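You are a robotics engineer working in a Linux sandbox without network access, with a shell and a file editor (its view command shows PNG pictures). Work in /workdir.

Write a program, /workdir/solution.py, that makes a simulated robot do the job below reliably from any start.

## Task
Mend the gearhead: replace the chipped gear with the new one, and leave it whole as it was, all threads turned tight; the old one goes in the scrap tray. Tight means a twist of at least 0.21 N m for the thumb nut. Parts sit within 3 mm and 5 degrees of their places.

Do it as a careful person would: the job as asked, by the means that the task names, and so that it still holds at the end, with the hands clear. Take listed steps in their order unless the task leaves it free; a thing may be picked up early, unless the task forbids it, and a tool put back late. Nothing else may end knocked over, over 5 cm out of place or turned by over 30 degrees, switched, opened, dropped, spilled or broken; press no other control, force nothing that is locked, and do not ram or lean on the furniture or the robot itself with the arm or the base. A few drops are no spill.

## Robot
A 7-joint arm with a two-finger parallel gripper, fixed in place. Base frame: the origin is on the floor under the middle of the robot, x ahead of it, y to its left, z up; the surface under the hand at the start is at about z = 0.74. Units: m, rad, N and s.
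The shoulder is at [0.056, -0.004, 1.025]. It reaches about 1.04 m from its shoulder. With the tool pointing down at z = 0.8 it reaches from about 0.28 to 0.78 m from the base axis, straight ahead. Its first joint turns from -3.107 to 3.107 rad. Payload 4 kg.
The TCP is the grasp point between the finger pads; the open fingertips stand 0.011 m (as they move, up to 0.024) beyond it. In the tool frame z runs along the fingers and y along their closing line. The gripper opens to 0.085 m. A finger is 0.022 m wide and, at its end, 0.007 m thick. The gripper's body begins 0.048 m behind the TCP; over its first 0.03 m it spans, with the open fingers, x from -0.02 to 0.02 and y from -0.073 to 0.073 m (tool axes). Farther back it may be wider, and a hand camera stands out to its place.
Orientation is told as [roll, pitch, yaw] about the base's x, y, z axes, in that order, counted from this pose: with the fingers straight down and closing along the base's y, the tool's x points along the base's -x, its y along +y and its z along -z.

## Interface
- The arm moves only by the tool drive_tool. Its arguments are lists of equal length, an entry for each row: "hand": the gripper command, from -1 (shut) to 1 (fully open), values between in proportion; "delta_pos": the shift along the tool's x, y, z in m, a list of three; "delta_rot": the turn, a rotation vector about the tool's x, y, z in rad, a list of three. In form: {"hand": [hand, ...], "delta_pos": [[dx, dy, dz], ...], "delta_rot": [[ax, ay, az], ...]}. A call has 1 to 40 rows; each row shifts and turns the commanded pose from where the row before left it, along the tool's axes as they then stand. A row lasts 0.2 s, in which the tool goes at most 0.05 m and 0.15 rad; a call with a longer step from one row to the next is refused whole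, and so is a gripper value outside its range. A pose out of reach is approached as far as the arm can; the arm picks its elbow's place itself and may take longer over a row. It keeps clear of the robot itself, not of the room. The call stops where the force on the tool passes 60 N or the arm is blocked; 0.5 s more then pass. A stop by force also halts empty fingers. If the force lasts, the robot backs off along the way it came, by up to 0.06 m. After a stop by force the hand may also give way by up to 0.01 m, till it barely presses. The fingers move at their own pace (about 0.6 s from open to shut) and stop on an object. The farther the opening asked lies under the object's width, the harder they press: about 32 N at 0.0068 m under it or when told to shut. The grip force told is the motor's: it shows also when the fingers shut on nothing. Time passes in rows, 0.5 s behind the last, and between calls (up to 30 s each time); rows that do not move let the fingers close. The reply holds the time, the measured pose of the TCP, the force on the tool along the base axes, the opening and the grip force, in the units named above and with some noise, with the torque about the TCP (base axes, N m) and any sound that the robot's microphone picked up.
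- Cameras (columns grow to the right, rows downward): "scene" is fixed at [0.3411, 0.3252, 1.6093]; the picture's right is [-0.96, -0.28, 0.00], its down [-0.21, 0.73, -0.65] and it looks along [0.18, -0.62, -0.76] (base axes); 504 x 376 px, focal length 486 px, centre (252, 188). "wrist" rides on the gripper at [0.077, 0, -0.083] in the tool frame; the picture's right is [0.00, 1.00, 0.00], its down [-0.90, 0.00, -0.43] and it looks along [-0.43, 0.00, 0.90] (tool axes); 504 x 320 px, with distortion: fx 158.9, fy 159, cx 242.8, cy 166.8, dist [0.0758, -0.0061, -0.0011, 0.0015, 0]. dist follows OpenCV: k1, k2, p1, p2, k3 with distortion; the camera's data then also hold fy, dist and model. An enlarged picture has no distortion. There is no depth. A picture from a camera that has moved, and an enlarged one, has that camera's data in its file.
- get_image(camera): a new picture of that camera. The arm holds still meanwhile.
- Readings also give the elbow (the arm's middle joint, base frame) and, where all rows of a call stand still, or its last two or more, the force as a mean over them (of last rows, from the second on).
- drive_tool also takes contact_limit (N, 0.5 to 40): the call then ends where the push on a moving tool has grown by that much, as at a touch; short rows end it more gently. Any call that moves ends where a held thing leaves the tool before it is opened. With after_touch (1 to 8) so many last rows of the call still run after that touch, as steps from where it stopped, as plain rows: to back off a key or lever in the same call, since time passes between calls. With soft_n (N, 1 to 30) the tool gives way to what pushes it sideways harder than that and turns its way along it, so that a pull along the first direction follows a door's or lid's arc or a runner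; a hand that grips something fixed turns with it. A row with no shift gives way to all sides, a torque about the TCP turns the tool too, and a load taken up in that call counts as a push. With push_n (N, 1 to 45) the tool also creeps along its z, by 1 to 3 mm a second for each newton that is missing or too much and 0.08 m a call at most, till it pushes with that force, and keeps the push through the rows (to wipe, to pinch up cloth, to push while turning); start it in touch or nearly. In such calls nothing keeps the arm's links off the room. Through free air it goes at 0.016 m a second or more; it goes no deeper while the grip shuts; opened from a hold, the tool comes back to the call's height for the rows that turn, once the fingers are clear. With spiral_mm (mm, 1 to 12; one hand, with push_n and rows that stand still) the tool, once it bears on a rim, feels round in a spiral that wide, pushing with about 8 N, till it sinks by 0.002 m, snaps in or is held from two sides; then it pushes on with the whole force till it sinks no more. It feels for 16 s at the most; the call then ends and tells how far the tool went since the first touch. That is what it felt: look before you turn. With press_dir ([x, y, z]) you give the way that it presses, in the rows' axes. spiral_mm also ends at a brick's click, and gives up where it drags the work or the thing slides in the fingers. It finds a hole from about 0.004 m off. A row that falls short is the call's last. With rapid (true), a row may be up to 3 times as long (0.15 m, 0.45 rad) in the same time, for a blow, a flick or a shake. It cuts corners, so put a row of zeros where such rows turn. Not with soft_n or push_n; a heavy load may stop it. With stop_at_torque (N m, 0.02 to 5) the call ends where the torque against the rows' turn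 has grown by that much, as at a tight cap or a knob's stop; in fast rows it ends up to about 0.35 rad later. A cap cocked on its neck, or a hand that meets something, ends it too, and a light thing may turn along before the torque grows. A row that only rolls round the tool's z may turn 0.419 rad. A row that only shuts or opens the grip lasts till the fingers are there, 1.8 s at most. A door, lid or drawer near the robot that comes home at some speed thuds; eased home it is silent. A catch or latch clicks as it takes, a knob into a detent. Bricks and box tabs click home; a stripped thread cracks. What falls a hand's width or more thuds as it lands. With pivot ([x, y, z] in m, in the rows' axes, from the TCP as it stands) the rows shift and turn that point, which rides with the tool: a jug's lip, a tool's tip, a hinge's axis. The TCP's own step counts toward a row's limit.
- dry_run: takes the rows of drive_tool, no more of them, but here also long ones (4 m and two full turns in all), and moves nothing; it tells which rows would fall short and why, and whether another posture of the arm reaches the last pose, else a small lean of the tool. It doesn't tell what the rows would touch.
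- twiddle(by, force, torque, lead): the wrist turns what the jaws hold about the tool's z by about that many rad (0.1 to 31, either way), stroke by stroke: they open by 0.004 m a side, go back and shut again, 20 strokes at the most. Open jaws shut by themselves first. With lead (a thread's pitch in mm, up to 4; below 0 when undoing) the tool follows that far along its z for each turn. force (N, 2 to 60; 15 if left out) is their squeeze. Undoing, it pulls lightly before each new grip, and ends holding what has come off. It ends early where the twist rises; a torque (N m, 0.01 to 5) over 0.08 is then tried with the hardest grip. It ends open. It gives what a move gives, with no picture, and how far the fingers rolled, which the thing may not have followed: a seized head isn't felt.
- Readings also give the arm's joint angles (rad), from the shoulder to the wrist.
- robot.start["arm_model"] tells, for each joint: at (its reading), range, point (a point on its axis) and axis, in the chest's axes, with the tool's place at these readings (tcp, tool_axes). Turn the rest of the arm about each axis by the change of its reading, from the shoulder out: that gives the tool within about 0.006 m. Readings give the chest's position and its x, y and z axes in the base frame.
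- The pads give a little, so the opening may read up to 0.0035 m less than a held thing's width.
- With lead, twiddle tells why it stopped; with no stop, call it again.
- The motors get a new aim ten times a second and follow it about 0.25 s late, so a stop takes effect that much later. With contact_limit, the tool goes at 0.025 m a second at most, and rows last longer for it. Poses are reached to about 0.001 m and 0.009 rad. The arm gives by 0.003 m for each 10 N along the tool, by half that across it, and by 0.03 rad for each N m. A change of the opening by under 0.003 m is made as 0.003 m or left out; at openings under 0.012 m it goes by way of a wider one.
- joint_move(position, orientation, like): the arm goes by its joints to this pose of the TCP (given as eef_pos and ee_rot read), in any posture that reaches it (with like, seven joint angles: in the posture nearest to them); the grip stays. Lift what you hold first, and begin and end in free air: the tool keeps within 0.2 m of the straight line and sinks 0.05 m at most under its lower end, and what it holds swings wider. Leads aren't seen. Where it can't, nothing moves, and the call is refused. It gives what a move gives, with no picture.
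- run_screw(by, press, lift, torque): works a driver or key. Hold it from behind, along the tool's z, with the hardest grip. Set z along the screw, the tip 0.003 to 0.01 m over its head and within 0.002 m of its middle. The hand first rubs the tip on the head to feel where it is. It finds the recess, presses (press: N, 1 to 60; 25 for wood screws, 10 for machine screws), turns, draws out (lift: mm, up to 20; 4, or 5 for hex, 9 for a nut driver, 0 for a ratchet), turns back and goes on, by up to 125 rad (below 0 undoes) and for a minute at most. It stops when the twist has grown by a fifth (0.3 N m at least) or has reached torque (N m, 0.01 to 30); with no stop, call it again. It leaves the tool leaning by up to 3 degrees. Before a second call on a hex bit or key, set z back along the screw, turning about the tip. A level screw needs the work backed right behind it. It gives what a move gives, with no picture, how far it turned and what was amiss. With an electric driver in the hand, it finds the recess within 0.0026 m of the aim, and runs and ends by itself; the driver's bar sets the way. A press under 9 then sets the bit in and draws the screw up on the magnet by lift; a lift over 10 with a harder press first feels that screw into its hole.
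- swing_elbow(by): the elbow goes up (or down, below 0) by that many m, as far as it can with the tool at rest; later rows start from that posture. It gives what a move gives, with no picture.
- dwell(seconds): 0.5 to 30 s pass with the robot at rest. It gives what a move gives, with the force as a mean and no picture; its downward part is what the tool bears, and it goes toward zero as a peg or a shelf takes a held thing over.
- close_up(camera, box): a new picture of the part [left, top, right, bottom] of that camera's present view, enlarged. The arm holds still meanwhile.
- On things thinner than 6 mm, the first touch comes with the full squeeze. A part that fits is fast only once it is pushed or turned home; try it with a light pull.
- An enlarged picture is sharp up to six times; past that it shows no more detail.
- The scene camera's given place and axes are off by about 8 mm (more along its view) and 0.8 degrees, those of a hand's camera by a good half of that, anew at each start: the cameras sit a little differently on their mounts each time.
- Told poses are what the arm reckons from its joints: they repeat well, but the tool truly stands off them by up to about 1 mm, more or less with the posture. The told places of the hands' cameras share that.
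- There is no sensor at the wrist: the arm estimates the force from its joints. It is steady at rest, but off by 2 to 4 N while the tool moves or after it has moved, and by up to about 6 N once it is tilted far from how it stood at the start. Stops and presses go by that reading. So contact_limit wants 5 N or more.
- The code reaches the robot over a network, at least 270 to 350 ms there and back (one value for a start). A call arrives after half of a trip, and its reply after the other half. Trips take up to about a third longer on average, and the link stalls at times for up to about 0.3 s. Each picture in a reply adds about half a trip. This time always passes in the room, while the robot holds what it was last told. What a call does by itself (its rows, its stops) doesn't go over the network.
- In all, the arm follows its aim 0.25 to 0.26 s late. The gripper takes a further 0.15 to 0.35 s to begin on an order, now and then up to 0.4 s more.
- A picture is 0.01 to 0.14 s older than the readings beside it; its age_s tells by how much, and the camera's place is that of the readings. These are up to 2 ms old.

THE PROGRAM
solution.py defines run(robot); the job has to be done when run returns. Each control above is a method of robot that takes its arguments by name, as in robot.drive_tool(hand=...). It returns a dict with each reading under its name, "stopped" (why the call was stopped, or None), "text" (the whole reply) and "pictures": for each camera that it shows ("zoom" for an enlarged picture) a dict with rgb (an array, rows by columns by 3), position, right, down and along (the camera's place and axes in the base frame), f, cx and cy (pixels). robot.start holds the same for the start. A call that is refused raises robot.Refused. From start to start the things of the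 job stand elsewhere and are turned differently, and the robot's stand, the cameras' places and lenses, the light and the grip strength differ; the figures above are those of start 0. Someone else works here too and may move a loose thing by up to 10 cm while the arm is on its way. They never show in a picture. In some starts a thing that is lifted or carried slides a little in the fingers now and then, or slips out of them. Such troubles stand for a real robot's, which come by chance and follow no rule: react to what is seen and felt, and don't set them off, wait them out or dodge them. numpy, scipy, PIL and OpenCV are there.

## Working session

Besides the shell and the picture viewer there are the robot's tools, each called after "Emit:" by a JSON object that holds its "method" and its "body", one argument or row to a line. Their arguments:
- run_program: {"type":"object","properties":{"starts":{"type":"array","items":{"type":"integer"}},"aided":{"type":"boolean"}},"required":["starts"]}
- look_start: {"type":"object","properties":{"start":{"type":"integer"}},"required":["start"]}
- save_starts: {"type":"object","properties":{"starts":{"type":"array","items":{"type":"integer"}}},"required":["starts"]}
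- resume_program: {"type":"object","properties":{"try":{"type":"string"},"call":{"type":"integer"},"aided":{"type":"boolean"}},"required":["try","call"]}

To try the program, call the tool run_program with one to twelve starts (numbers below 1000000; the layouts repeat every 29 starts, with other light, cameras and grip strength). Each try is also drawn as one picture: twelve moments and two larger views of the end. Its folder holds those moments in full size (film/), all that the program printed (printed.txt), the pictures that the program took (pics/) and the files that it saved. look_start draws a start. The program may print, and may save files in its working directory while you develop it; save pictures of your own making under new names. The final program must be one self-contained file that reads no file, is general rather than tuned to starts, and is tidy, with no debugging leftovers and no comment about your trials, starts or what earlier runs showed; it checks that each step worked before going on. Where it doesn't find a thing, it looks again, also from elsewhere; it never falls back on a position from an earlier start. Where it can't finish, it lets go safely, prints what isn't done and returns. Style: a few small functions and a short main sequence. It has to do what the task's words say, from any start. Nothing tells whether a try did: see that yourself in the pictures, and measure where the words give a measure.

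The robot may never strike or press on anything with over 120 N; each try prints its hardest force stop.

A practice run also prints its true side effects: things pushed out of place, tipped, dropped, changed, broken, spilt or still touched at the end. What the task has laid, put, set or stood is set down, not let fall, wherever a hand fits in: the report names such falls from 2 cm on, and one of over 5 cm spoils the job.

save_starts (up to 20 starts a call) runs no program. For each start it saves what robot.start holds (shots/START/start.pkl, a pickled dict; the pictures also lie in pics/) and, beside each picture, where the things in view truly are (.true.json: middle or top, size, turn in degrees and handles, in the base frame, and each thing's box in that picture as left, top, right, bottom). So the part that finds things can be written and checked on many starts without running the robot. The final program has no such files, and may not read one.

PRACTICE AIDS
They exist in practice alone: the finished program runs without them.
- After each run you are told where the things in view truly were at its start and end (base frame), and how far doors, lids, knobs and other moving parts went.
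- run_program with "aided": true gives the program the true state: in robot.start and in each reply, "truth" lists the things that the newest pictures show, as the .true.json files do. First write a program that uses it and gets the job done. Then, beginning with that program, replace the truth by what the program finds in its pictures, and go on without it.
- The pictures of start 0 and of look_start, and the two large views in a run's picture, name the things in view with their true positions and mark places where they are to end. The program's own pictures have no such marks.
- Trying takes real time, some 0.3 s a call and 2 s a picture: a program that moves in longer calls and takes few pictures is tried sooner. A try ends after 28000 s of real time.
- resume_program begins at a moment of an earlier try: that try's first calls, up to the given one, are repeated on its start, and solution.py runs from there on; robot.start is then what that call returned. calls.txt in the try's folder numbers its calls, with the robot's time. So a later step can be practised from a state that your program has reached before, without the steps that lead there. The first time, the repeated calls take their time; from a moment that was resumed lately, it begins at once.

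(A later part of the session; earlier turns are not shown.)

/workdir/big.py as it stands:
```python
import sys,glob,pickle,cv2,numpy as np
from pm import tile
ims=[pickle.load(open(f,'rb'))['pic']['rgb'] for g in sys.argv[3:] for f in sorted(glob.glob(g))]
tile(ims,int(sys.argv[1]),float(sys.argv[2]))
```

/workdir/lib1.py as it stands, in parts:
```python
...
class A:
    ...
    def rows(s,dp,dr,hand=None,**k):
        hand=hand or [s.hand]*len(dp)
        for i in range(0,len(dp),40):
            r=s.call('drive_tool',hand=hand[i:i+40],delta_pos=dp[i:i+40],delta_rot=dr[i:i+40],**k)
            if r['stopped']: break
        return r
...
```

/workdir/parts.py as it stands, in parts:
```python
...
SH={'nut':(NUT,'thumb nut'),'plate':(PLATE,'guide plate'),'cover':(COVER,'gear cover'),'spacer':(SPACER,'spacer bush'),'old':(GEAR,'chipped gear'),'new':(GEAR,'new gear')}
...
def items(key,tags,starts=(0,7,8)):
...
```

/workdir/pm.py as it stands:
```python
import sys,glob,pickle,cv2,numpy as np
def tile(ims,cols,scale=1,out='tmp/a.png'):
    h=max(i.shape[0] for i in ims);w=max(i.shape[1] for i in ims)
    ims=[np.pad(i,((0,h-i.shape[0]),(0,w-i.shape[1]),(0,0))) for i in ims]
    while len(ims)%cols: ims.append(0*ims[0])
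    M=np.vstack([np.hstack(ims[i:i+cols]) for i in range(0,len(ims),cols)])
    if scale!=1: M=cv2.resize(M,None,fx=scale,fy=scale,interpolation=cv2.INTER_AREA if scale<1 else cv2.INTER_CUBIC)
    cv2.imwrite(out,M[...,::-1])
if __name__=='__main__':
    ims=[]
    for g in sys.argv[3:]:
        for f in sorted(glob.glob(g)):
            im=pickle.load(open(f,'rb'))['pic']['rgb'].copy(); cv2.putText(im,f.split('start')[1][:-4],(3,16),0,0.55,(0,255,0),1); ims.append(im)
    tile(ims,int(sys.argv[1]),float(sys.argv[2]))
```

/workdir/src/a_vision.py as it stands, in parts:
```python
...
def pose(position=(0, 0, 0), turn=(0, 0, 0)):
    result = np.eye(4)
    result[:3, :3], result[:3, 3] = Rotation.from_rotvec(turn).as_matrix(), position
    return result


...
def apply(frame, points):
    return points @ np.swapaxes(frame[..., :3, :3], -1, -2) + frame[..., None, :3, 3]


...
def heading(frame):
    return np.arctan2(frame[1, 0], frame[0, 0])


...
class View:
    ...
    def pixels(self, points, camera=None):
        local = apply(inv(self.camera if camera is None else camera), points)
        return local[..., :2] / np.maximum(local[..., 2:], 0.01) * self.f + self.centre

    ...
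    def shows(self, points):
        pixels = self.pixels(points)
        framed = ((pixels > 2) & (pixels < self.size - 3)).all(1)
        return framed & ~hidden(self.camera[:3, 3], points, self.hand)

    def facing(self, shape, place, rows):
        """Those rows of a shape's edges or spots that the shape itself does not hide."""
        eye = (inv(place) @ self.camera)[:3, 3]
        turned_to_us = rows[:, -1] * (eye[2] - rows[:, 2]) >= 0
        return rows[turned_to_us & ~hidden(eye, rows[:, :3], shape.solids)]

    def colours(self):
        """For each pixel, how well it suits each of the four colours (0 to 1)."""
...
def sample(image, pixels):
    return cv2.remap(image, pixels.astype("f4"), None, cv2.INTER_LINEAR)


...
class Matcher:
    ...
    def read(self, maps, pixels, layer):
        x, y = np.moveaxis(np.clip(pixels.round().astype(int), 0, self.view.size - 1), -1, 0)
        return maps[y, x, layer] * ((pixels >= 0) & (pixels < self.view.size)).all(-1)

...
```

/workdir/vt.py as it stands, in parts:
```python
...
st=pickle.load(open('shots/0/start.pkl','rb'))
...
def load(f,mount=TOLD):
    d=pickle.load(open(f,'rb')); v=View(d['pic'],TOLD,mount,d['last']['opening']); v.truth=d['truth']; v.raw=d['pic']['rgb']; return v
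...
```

```bash
cd /workdir; cat > lay.py <<'EOF'
exec(open('vt.py').read().split("if __name__")[0])
import json
def layout(s):
    T=[]
    for f in glob.glob(f'shots/{s}/**/*.true.json',recursive=True):
        d=json.load(open(f)); T+=d if isinstance(d,list) else d.get('things',d.get('truth'))
    def get(n):
        L=[t for t in T if t['name']==n and 'centre' in t]
        return L and pose([*L[0]['centre'][:2],0.74],[0,0,np.radians(L[0]['yaw'])])
    return {n:get(n) for n in('gear cover','new gear','scrap tray','leaflet')}
if __name__=='__main__':
  np.set_printoptions(precision=3)
  for s in range(15):
    L=layout(s); G=L['gear cover']; st=pickle.load(open(f'shots/{s}/start.pkl','rb')); out=[]
    for n in('new gear','scrap tray','leaflet'):
        if len(L[n]): e=inv(G)@L[n]; out.append('%s %4.0f r%.2f'%(e[:2,3],np.degrees(heading(e)),norm(L[n][:2,3]-[0.056,0])))
        else: out.append('-')
    print(s,G[:2,3],round(np.degrees(heading(G))),'robot',apply(inv(G),np.array([[0.056,0,0]]))[0,:2],*out,st['chest position'],np.array(st['eef_pos']))
  print(st['arm_model']); print([k for k in st])
EOF
python3 lay.py; python3 big.py 2 1.5 "runs/007_start12/*plate1_before.pkl" "runs/007_start12/*plate0_held.pkl" "runs/007_start12/*_survey.pkl" "runs/007_start8/*_survey.pkl"
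```

```text
0 [ 0.53 -0.18] -90 robot [-0.18  -0.474] [ 0.291 -0.121]  161 r0.59 - - [0.0001, -0.0001, 1.0246] [ 0.31  -0.298  1.061]
1 [ 0.283 -0.537] -135 robot [-0.219 -0.54 ] [ 0.164 -0.164]  170 r0.54 [ 0.344 -0.031]   26 r0.76 - [-0.0001, 0.0, 1.0248] [ 0.129 -0.459  1.053]
2 [ 0.48 -0.08] -90 robot [-0.08  -0.424] [0.199 0.008]   74 r0.51 [ 0.058 -0.149]  -53 r0.31 [0.112 0.285]    9 r0.73 [-0.0001, -0.0001, 1.0248] [ 0.444 -0.314  1.039]
3 [ 0.354 -0.537] -135 robot [-0.169 -0.59 ] [ 0.055 -0.148] -107 r0.50 - - [0.0001, 0.0001, 1.0246] [-0.075 -0.368  1.042]
4 [ 0.318 -0.431] -135 robot [-0.12 -0.49] [ 0.042 -0.12 ]   -5 r0.40 - - [-0.0001, -0.0, 1.0248] [ 0.432 -0.156  1.056]
5 [ 0.354 -0.537] -135 robot [-0.169 -0.59 ] [ 0.279 -0.093]  170 r0.67 - - [0.0001, -0.0, 1.0247] [-0.044 -0.374  1.061]
6 [ 0.53 -0.18] -90 robot [-0.18  -0.474] [ 0.27  -0.122]  -91 r0.57 - - [-0.0, 0.0001, 1.0249] [ 0.274 -0.369  1.099]
7 [ 0.318 -0.502] -135 robot [-0.17 -0.54] [ 0.014 -0.164]  -82 r0.42 [ 0.248 -0.016]  156 r0.67 - [0.0001, 0.0, 1.0249] [-0.008 -0.459  1.016]
8 [ 0.283 -0.537] -135 robot [-0.219 -0.54 ] [ 0.07 -0.17]  -54 r0.47 - - [0.0, -0.0002, 1.0247] [ 0.237 -0.395  1.073]
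9 [ 0.354 -0.537] -135 robot [-0.169 -0.59 ] [ 0.253 -0.148] -101 r0.61 - - [0.0, -0.0001, 1.0248] [ 0.247 -0.421  1.056]
10 [ 0.48 -0.13] -90 robot [-0.13  -0.424] [ 0.185 -0.158]  -93 r0.41 - [-0.082  0.218]   20 r0.64 [0.0, -0.0001, 1.0247] [0.473 0.059 1.024]
11 [ 0.354 -0.537] -135 robot [-0.169 -0.59 ] [0.176 0.009]  -88 r0.69 - [-0.083  0.227]   16 r0.82 [0.0001, 0.0, 1.025] [ 0.258 -0.381  1.016]
12 [ 0.354 -0.608] -135 robot [-0.219 -0.641] [ 0.058 -0.105]  -17 r0.60 - - [-0.0001, 0.0001, 1.025] [ 0.216 -0.406  1.014]
13 [ 0.354 -0.467] -135 robot [-0.12  -0.541] [ 0.358 -0.12 ]  136 r0.64 [ 0.227 -0.022] -176 r0.62 [0.007 0.212]   -1 r0.76 [-0.0, 0.0001, 1.0246] [ 0.32  -0.33   1.066]
14 [ 0.283 -0.467] -135 robot [-0.17  -0.491] [ 0.204 -0.007] -155 r0.61 - - [0.0001, -0.0001, 1.0248] [-0.065 -0.37   1.044]
{'at': [-1.87885, 0.20961, 0.02583, 1.62665, -0.00471, 1.30673, -1.23604], 'range': [[-3.05433, 3.05433], [-2.19911, 2.19911], [-3.05433, 3.05433], [0.03491, 2.53073], [-3.05433, 3.05433], [-2.04204, 2.04204], [-3.05433, 3.05433]], 'point': [[0.06, 0.0, -0.1284], [0.0549, 0.0016, 0.0], [0.0355, -0.0382, 0.2058], [0.0283, -0.082, 0.4115], [-0.0318, -0.274, 0.3568], [-0.0652, -0.3706, 0.329], [-0.0651, -0.3704, 0.1615]], 'axis': [[0.0, 0.0, 1.0], [0.9529, -0.3032, 0.0], [0.0631, 0.1983, -0.9781], [0.9449, -0.3273, -0.0054], [0.3171, 0.9114, 0.2624], [0.9445, -0.3284, -0.0009], [0.0004, -0.0015, 1.0]], 'slides': [False, False, False, False, False, False, False], 'tcp': [-0.0652, -0.3702, 0.0195], 'tool_axes': [[-1.0, -0.0001, 0.0004], [-0.0001, 1.0, 0.0015], [-0.0004, 0.0015, -1.0]]}
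['stopped', 'text', 't', 'eef_pos', 'ee_rot', 'contact_force', 'moment', 'opening', 'grip_force', 'joint angles', 'elbow', 'chest position', 'chest axes', 'pictures', 'arm_model']
```

View /workdir/tmp/a.png

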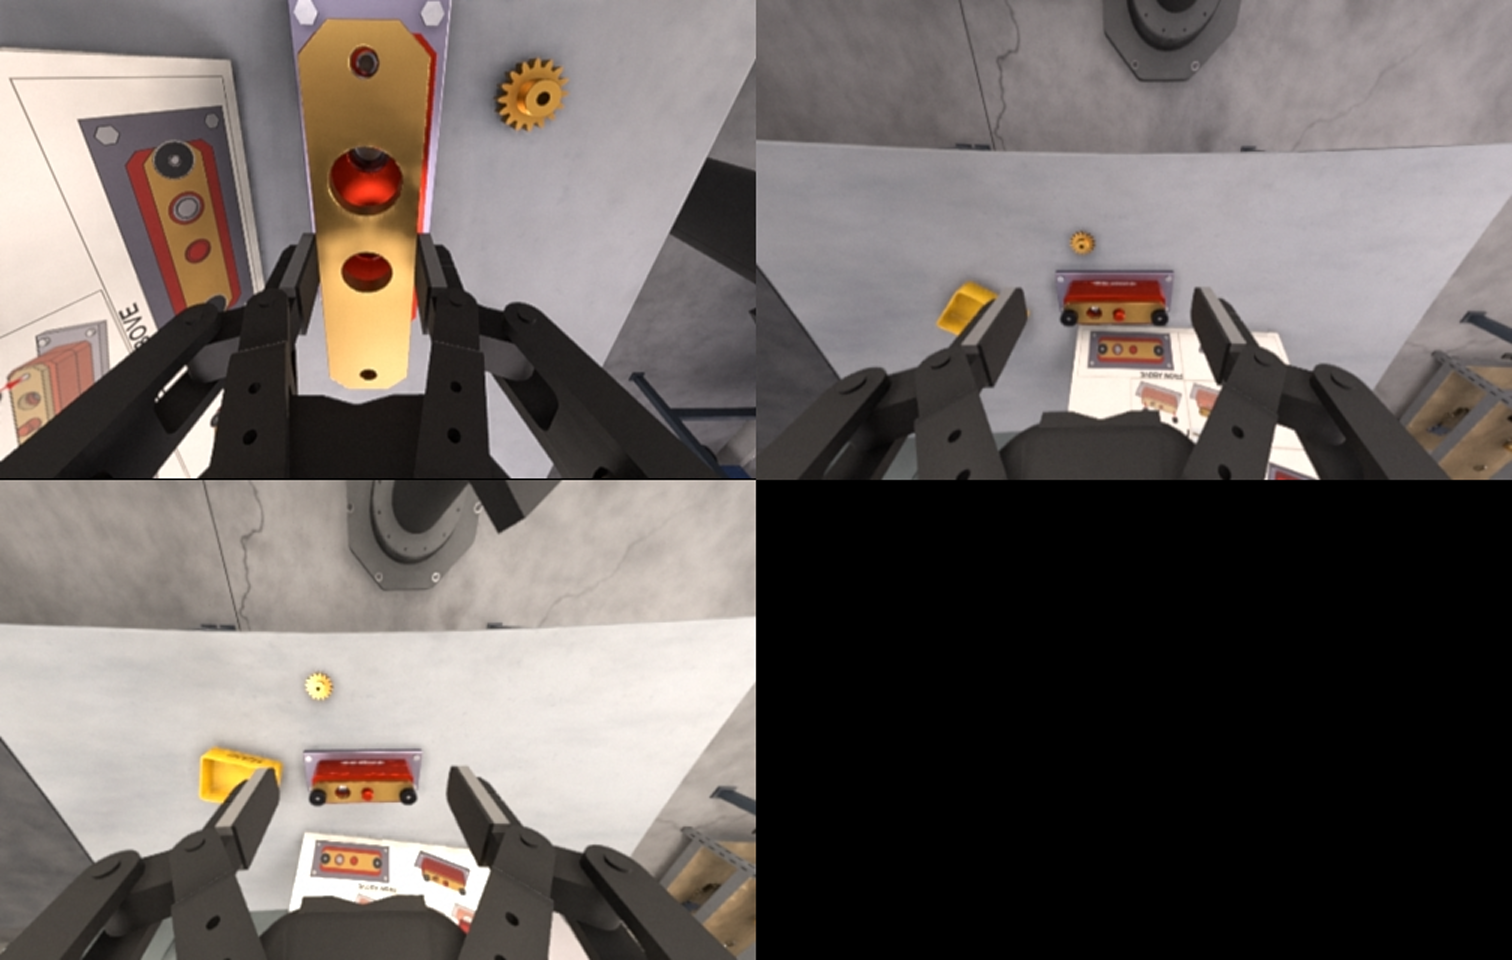

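```bash
cd /workdir; ls runs/007_start12/*plate*.pkl; python3 big.py 2 1.5 "runs/007_start12/*plate1_before*.pkl" "runs/007_start12/*plate_parked*.pkl" "runs/007_start7/*_tray*.pkl"  "runs/007_start8/*_tray_done.pkl"
```

```text
runs/007_start12/021_plate0_before_wide.pkl
runs/007_start12/022_plate0_before.pkl
runs/007_start12/023_plate0_held.pkl
runs/007_start12/024_plate_low.pkl
runs/007_start12/025_plate_parked_wide.pkl
runs/007_start12/069_plate1_before_wide.pkl
runs/007_start12/070_plate1_held.pkl
runs/007_start12/071_plate_over_wide.pkl
runs/007_start12/072_plate_over.pkl
runs/007_start12/073_plate_in.pkl
runs/007_start12/074_plate_done_wide.pkl
runs/007_start12/075_plate_done.pkl
```

View /workdir/tmp/a.png

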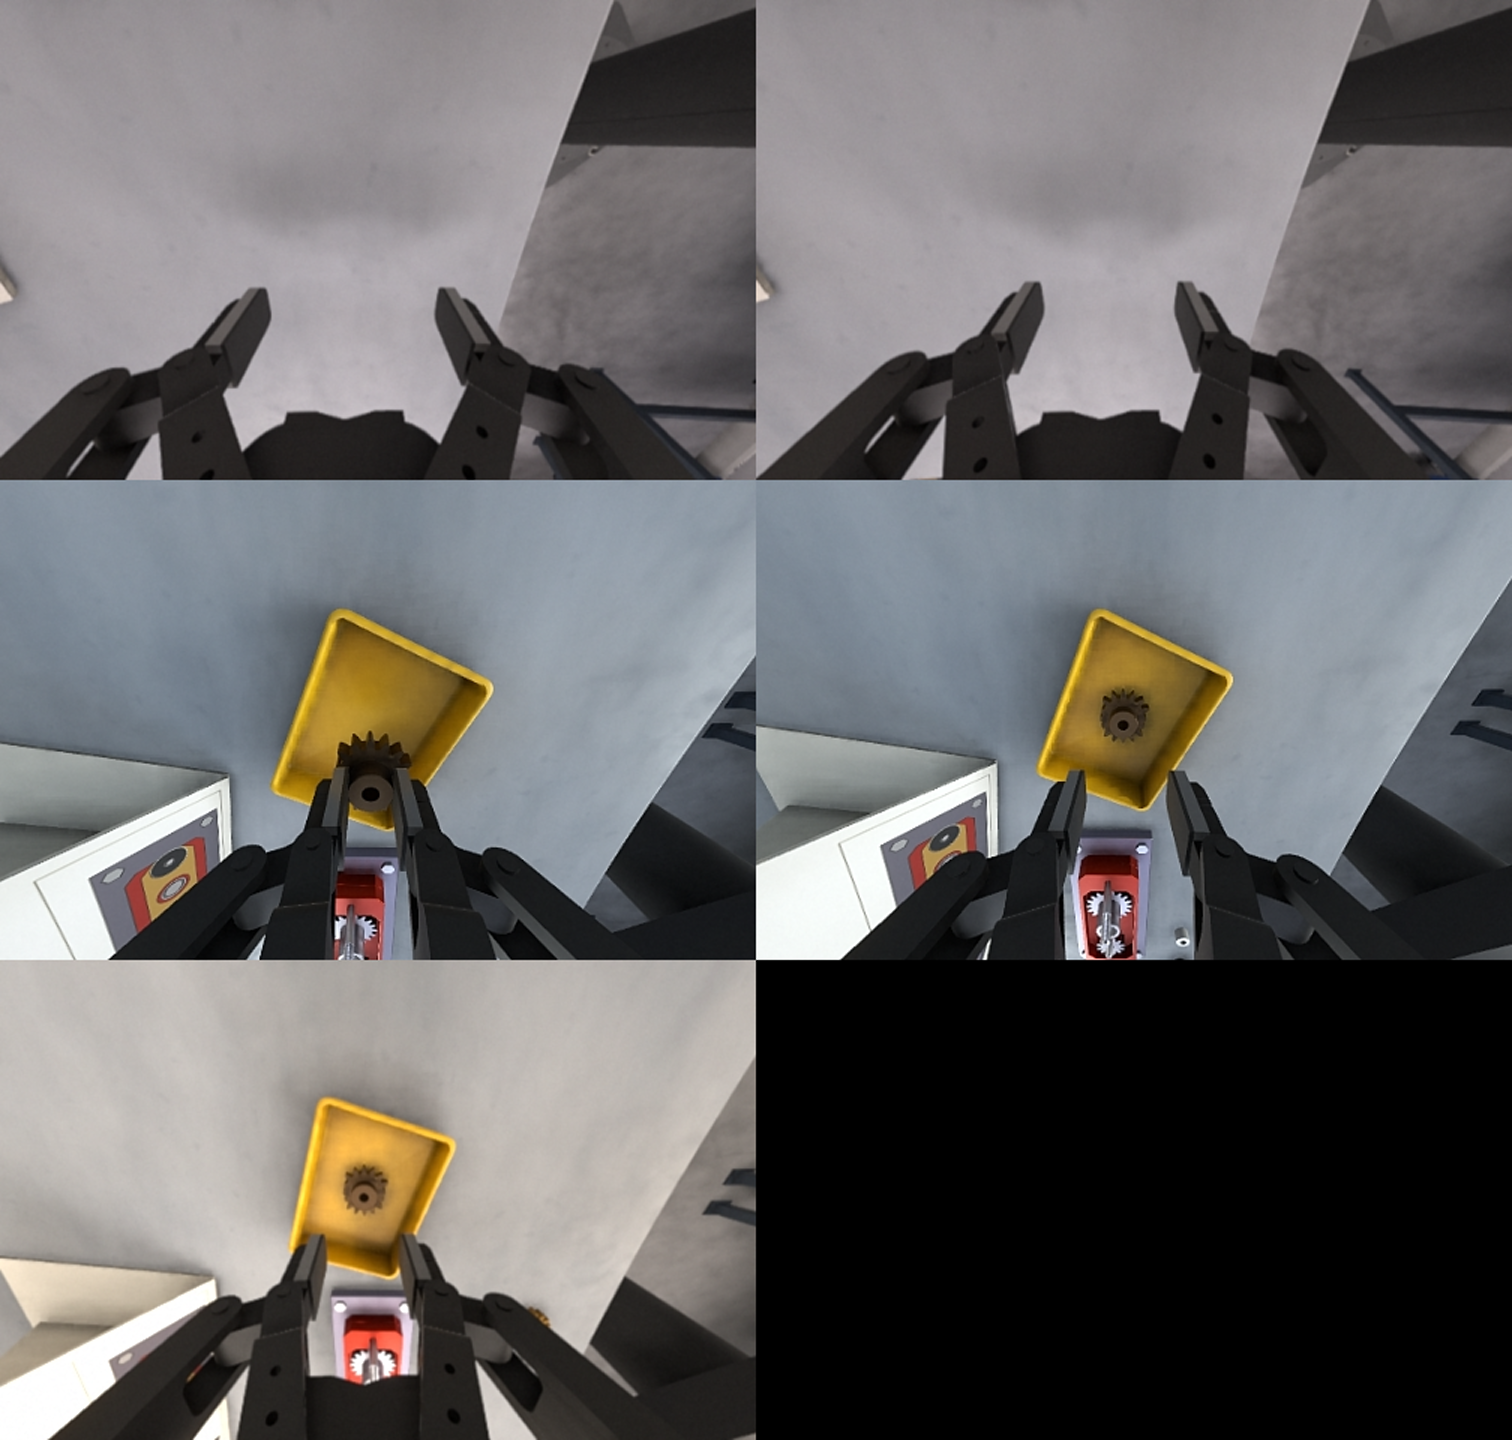

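```bash
cd /workdir; cat > col.py <<'EOF'
exec(open('parts.py').read().split("if __name__=='__main__':\n    key")[0])
def cal(s): return pickle.load(open(f'tmp/m{s}.pkl','rb'))
for key,tags in(('nut',['parked','on','held']),('spacer',['parked','before','held']),('new',['before','held','done']),('old',['before','held']),('plate',['before','parked','held']),('cover',['parked','held'])):
  for tag in tags:
    for s in(0,7,8,12):
      it=items(key,[tag],(s,))[:1]
      for v,p in it:
        sh=SH[key][0]; rows=v.facing(sh,p,sh.spots); P=apply(p,rows[:,:3]); P=P[v.shows(P)]
        if not len(P): continue
        c=sample(v.rgb,v.pixels(P)[None])[0]+10; r,g,b=c.T; cm=sample(v.colours(),v.pixels(P)[None])[0].mean(0)
        print(key,tag,s,np.median(c,0).round(),'rg',np.percentile((r-g)/r,[15,85]),'gb',np.percentile((g-b)/r,[15,85]),'p80',np.percentile(v.rgb.max(2),80).round(),cm,v.raw.shape[:2],'faint %.1f'%v.faint)
EOF
python3 col.py
```

```text
nut parked 0 [78. 77. 80.] rg [0.01 0.02] gb [-0.04 -0.03] p80 164.0 [1. 1. 0. 0.] (319, 504) faint 1.0
nut parked 7 [58. 61. 73.] rg [-0.07 -0.06] gb [-0.21 -0.2 ] p80 177.0 [0.71 1.   0.   0.  ] (319, 504) faint 1.0
nut parked 8 [109. 103. 107.] rg [0.05 0.06] gb [-0.03 -0.03] p80 215.0 [1. 1. 0. 0.] (319, 504) faint 1.0
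nut parked 12 [89. 84. 93.] rg [0.06 0.07] gb [-0.1  -0.09] p80 183.0 [0.99 1.   0.   0.  ] (319, 504) faint 1.0
nut on 0 [92. 90. 94.] rg [0.02 0.03] gb [-0.04 -0.03] p80 214.0 [0.82 1.   0.   0.  ] (319, 504) faint 1.0
nut on 7 [59. 63. 75.] rg [-0.07 -0.06] gb [-0.22 -0.21] p80 185.0 [0.68 1.   0.   0.  ] (319, 504) faint 1.0
nut on 8 [114. 107. 110.] rg [0.06 0.07] gb [-0.03 -0.02] p80 209.0 [1. 1. 0. 0.] (319, 504) faint 1.0
nut on 12 [95. 88. 97.] rg [0.07 0.07] gb [-0.1  -0.09] p80 180.0 [1. 1. 0. 0.] (319, 504) faint 1.0
nut held 0 [49. 48. 49.] rg [0.01 0.03] gb [-0.03 -0.01] p80 180.0 [0.12 1.   0.   0.  ] (319, 504) faint 1.3
nut held 7 [41. 44. 51.] rg [-0.07 -0.05] gb [-0.17 -0.15] p80 182.0 [0.13 1.   0.   0.  ] (319, 504) faint 1.2
nut held 8 [60. 56. 58.] rg [0.05 0.08] gb [-0.02 -0.  ] p80 211.0 [0.15 1.   0.   0.  ] (319, 504) faint 1.3
nut held 12 [47. 43. 47.] rg [0.06 0.1 ] gb [-0.08 -0.06] p80 174.0 [0.09 1.   0.   0.  ] (319, 504) faint 1.4
spacer parked 0 [265. 265. 252.] rg [-0.  0.] gb [0.04 0.06] p80 169.0 [1.   0.   0.   0.09] (319, 504) faint 1.0
spacer parked 7 [260. 265. 265.] rg [-0.03 -0.01] gb [-0.  0.] p80 173.0 [1. 0. 0. 0.] (319, 504) faint 1.0
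spacer parked 8 [265. 265. 265.] rg [-0.  0.] gb [-0.  0.] p80 201.0 [1. 0. 0. 0.] (319, 504) faint 1.0
spacer parked 12 [105.  98.  92.] rg [0.05 0.07] gb [0.03 0.05] p80 247.0 [0.73 0.64 0.   0.03] (319, 504) faint 1.2
spacer before 0 [220. 216. 200.] rg [0.02 0.02] gb [0.07 0.07] p80 224.0 [1.   0.   0.   0.25] (319, 504) faint 1.9
spacer before 7 [248. 255. 259.] rg [-0.03 -0.03] gb [-0.02 -0.01] p80 218.0 [0.99 0.08 0.   0.  ] (319, 504) faint 1.8
spacer before 8 [260. 247. 228.] rg [0.05 0.05] gb [0.07 0.07] p80 254.0 [1.   0.01 0.   0.26] (319, 504) faint 1.8
spacer before 12 [222. 207. 201.] rg [0.06 0.07] gb [0.03 0.03] p80 223.0 [1. 0. 0. 0.] (319, 504) faint 1.9
spacer held 0 [145. 142. 132.] rg [0.02 0.02] gb [0.06 0.07] p80 184.0 [1.   0.31 0.   0.23] (319, 504) faint 1.6
spacer held 7 [100. 105. 109.] rg [-0.06 -0.03] gb [-0.05 -0.  ] p80 177.0 [0.92 0.64 0.   0.  ] (319, 504) faint 1.4
spacer held 8 [133. 124. 115.] rg [0.06 0.07] gb [0.07 0.08] p80 194.0 [0.94 0.47 0.   0.27] (319, 504) faint 1.6
spacer held 12 [123. 115. 113.] rg [0.06 0.06] gb [0.02 0.03] p80 202.0 [0.97 0.65 0.   0.  ] (319, 504) faint 2.0
new before 0 [244. 230. 145.] rg [0.   0.15] gb [0.22 0.39] p80 140.0 [0.34 0.   0.02 0.98] (319, 504) faint 1.0
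new before 7 [265. 249. 149.] rg [0.   0.08] gb [0.33 0.38] p80 174.0 [0.16 0.   0.01 0.99] (319, 504) faint 1.0
new before 8 [265. 265. 236.] rg [-0.  0.] gb [0.   0.24] p80 189.0 [0.94 0.   0.01 0.53] (319, 504) faint 1.0
new before 12 [265. 265. 244.] rg [-0.  0.] gb [0.07 0.1 ] p80 159.0 [0.97 0.   0.02 0.37] (319, 504) faint 1.1
new held 0 [265. 240. 131.] rg [0.01 0.15] gb [0.35 0.41] p80 169.0 [0.08 0.   0.06 0.94] (319, 504) faint 1.1
new held 7 [157. 125.  66.] rg [0.18 0.21] gb [0.37 0.4 ] p80 173.0 [0.01 0.02 0.05 0.95] (319, 504) faint 1.2
new held 8 [261. 197.  91.] rg [0.04 0.28] gb [0.4  0.44] p80 203.0 [0.   0.   0.08 0.92] (319, 504) faint 1.4
new held 12 [231. 179.  91.] rg [0.12 0.28] gb [0.35 0.37] p80 174.0 [0.   0.   0.04 0.96] (319, 504) faint 1.6
new done 0 [265. 265. 201.] rg [-0.    0.04] gb [0.15 0.39] p80 241.0 [0.77 0.   0.02 0.88] (319, 504) faint 1.8
new done 7 [262. 246. 164.] rg [0.02 0.12] gb [0.09 0.35] p80 205.0 [0.34 0.05 0.01 0.83] (319, 504) faint 1.8
new done 8 [265. 265. 233.] rg [-0.  0.] gb [0.03 0.26] p80 253.0 [0.91 0.   0.   0.57] (319, 504) faint 1.7
new done 12 [265. 264. 193.] rg [-0.    0.05] gb [0.18 0.34] p80 247.0 [0.72 0.   0.02 0.95] (319, 504) faint 2.1
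old before 0 [111.  87.  63.] rg [0.2  0.21] gb [0.21 0.23] p80 222.0 [0.12 0.06 0.   0.88] (319, 504) faint 1.9
old before 7 [94. 80. 65.] rg [0.14 0.16] gb [0.14 0.17] p80 193.0 [0.58 0.58 0.   0.85] (319, 504) faint 1.8
old before 8 [132. 100.  72.] rg [0.24 0.25] gb [0.2  0.22] p80 253.0 [0.12 0.03 0.   0.88] (319, 504) faint 1.7
old before 12 [114.  85.  65.] rg [0.24 0.25] gb [0.17 0.19] p80 235.0 [0.13 0.03 0.   0.87] (319, 504) faint 2.3
old held 0 [89. 72. 52.] rg [0.2  0.21] gb [0.21 0.23] p80 170.0 [0. 0. 0. 1.] (319, 504) faint 1.6
old held 7 [72. 62. 51.] rg [0.13 0.17] gb [0.14 0.18] p80 181.0 [0.4  0.66 0.   0.88] (319, 504) faint 1.5
old held 8 [96. 74. 53.] rg [0.23 0.27] gb [0.21 0.23] p80 203.0 [0. 0. 0. 1.] (319, 504) faint 1.7
old held 12 [87. 67. 51.] rg [0.23 0.26] gb [0.16 0.19] p80 201.0 [0.01 0.05 0.   0.96] (319, 504) faint 2.1
plate before 0 [265. 242. 151.] rg [0.01 0.21] gb [0.31 0.36] p80 187.0 [0.15 0.   0.   1.  ] (319, 504) faint 1.6
plate before 7 [216. 186. 122.] rg [0.13 0.17] gb [0.29 0.32] p80 176.0 [0. 0. 0. 1.] (319, 504) faint 1.7
plate before 8 [265. 264. 191.] rg [-0.    0.17] gb [0.13 0.36] p80 225.0 [0.56 0.   0.   0.87] (319, 504) faint 1.8
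plate before 12 [265. 248. 163.] rg [0.   0.22] gb [0.26 0.32] p80 194.0 [0.35 0.   0.   1.  ] (319, 504) faint 2.0
plate parked 0 [256. 212. 124.] rg [0.12 0.2 ] gb [0.34 0.35] p80 182.0 [0. 0. 0. 1.] (319, 504) faint 1.4
plate parked 7 [218. 189. 121.] rg [0.13 0.15] gb [0.29 0.32] p80 184.0 [0. 0. 0. 1.] (319, 504) faint 1.1
plate parked 8 [265. 261. 163.] rg [-0.    0.23] gb [0.3  0.38] p80 217.0 [0.24 0.   0.   1.  ] (319, 504) faint 1.4
plate held 0 [208. 169.  98.] rg [0.17 0.21] gb [0.33 0.36] p80 174.0 [0.01 0.   0.   1.  ] (319, 504) faint 1.9
plate held 7 [173. 149.  97.] rg [0.13 0.17] gb [0.27 0.33] p80 178.0 [0.03 0.   0.02 0.98] (319, 504) faint 1.9
plate held 8 [263. 214. 120.] rg [0.06 0.25] gb [0.35 0.37] p80 203.0 [0.01 0.   0.02 0.98] (319, 504) faint 2.0
plate held 12 [242. 186. 112.] rg [0.18 0.25] gb [0.3  0.32] p80 185.0 [0. 0. 0. 1.] (319, 504) faint 2.1
cover parked 0 [223.  62.  33.] rg [0.7  0.73] gb [0.11 0.14] p80 195.0 [0. 0. 1. 0.] (319, 504) faint 1.6
cover parked 7 [177.  53.  35.] rg [0.68 0.72] gb [0.09 0.13] p80 177.0 [0. 0. 1. 0.] (319, 504) faint 1.4
cover parked 8 [264.  74.  38.] rg [0.66 0.75] gb [0.12 0.14] p80 223.0 [0. 0. 1. 0.] (319, 504) faint 1.5
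cover parked 12 [223.  59.  33.] rg [0.71 0.75] gb [0.1  0.12] p80 176.0 [0. 0. 1. 0.] (319, 504) faint 1.5
cover held 0 [186.  63.  46.] rg [0.64 0.74] gb [0.08 0.13] p80 185.0 [0. 0. 1. 0.] (319, 504) faint 2.1
cover held 7 [116.  34.  21.] rg [0.56 0.75] gb [0.02 0.12] p80 183.0 [0.   0.   0.99 0.  ] (319, 504) faint 2.2
cover held 8 [170.  45.  22.] rg [0.68 0.77] gb [0.09 0.14] p80 213.0 [0. 0. 1. 0.] (319, 504) faint 2.1
cover held 12 [163.  44.  29.] rg [0.69 0.76] gb [0.08 0.12] p80 181.0 [0. 0. 1. 0.] (319, 504) faint 2.4
```

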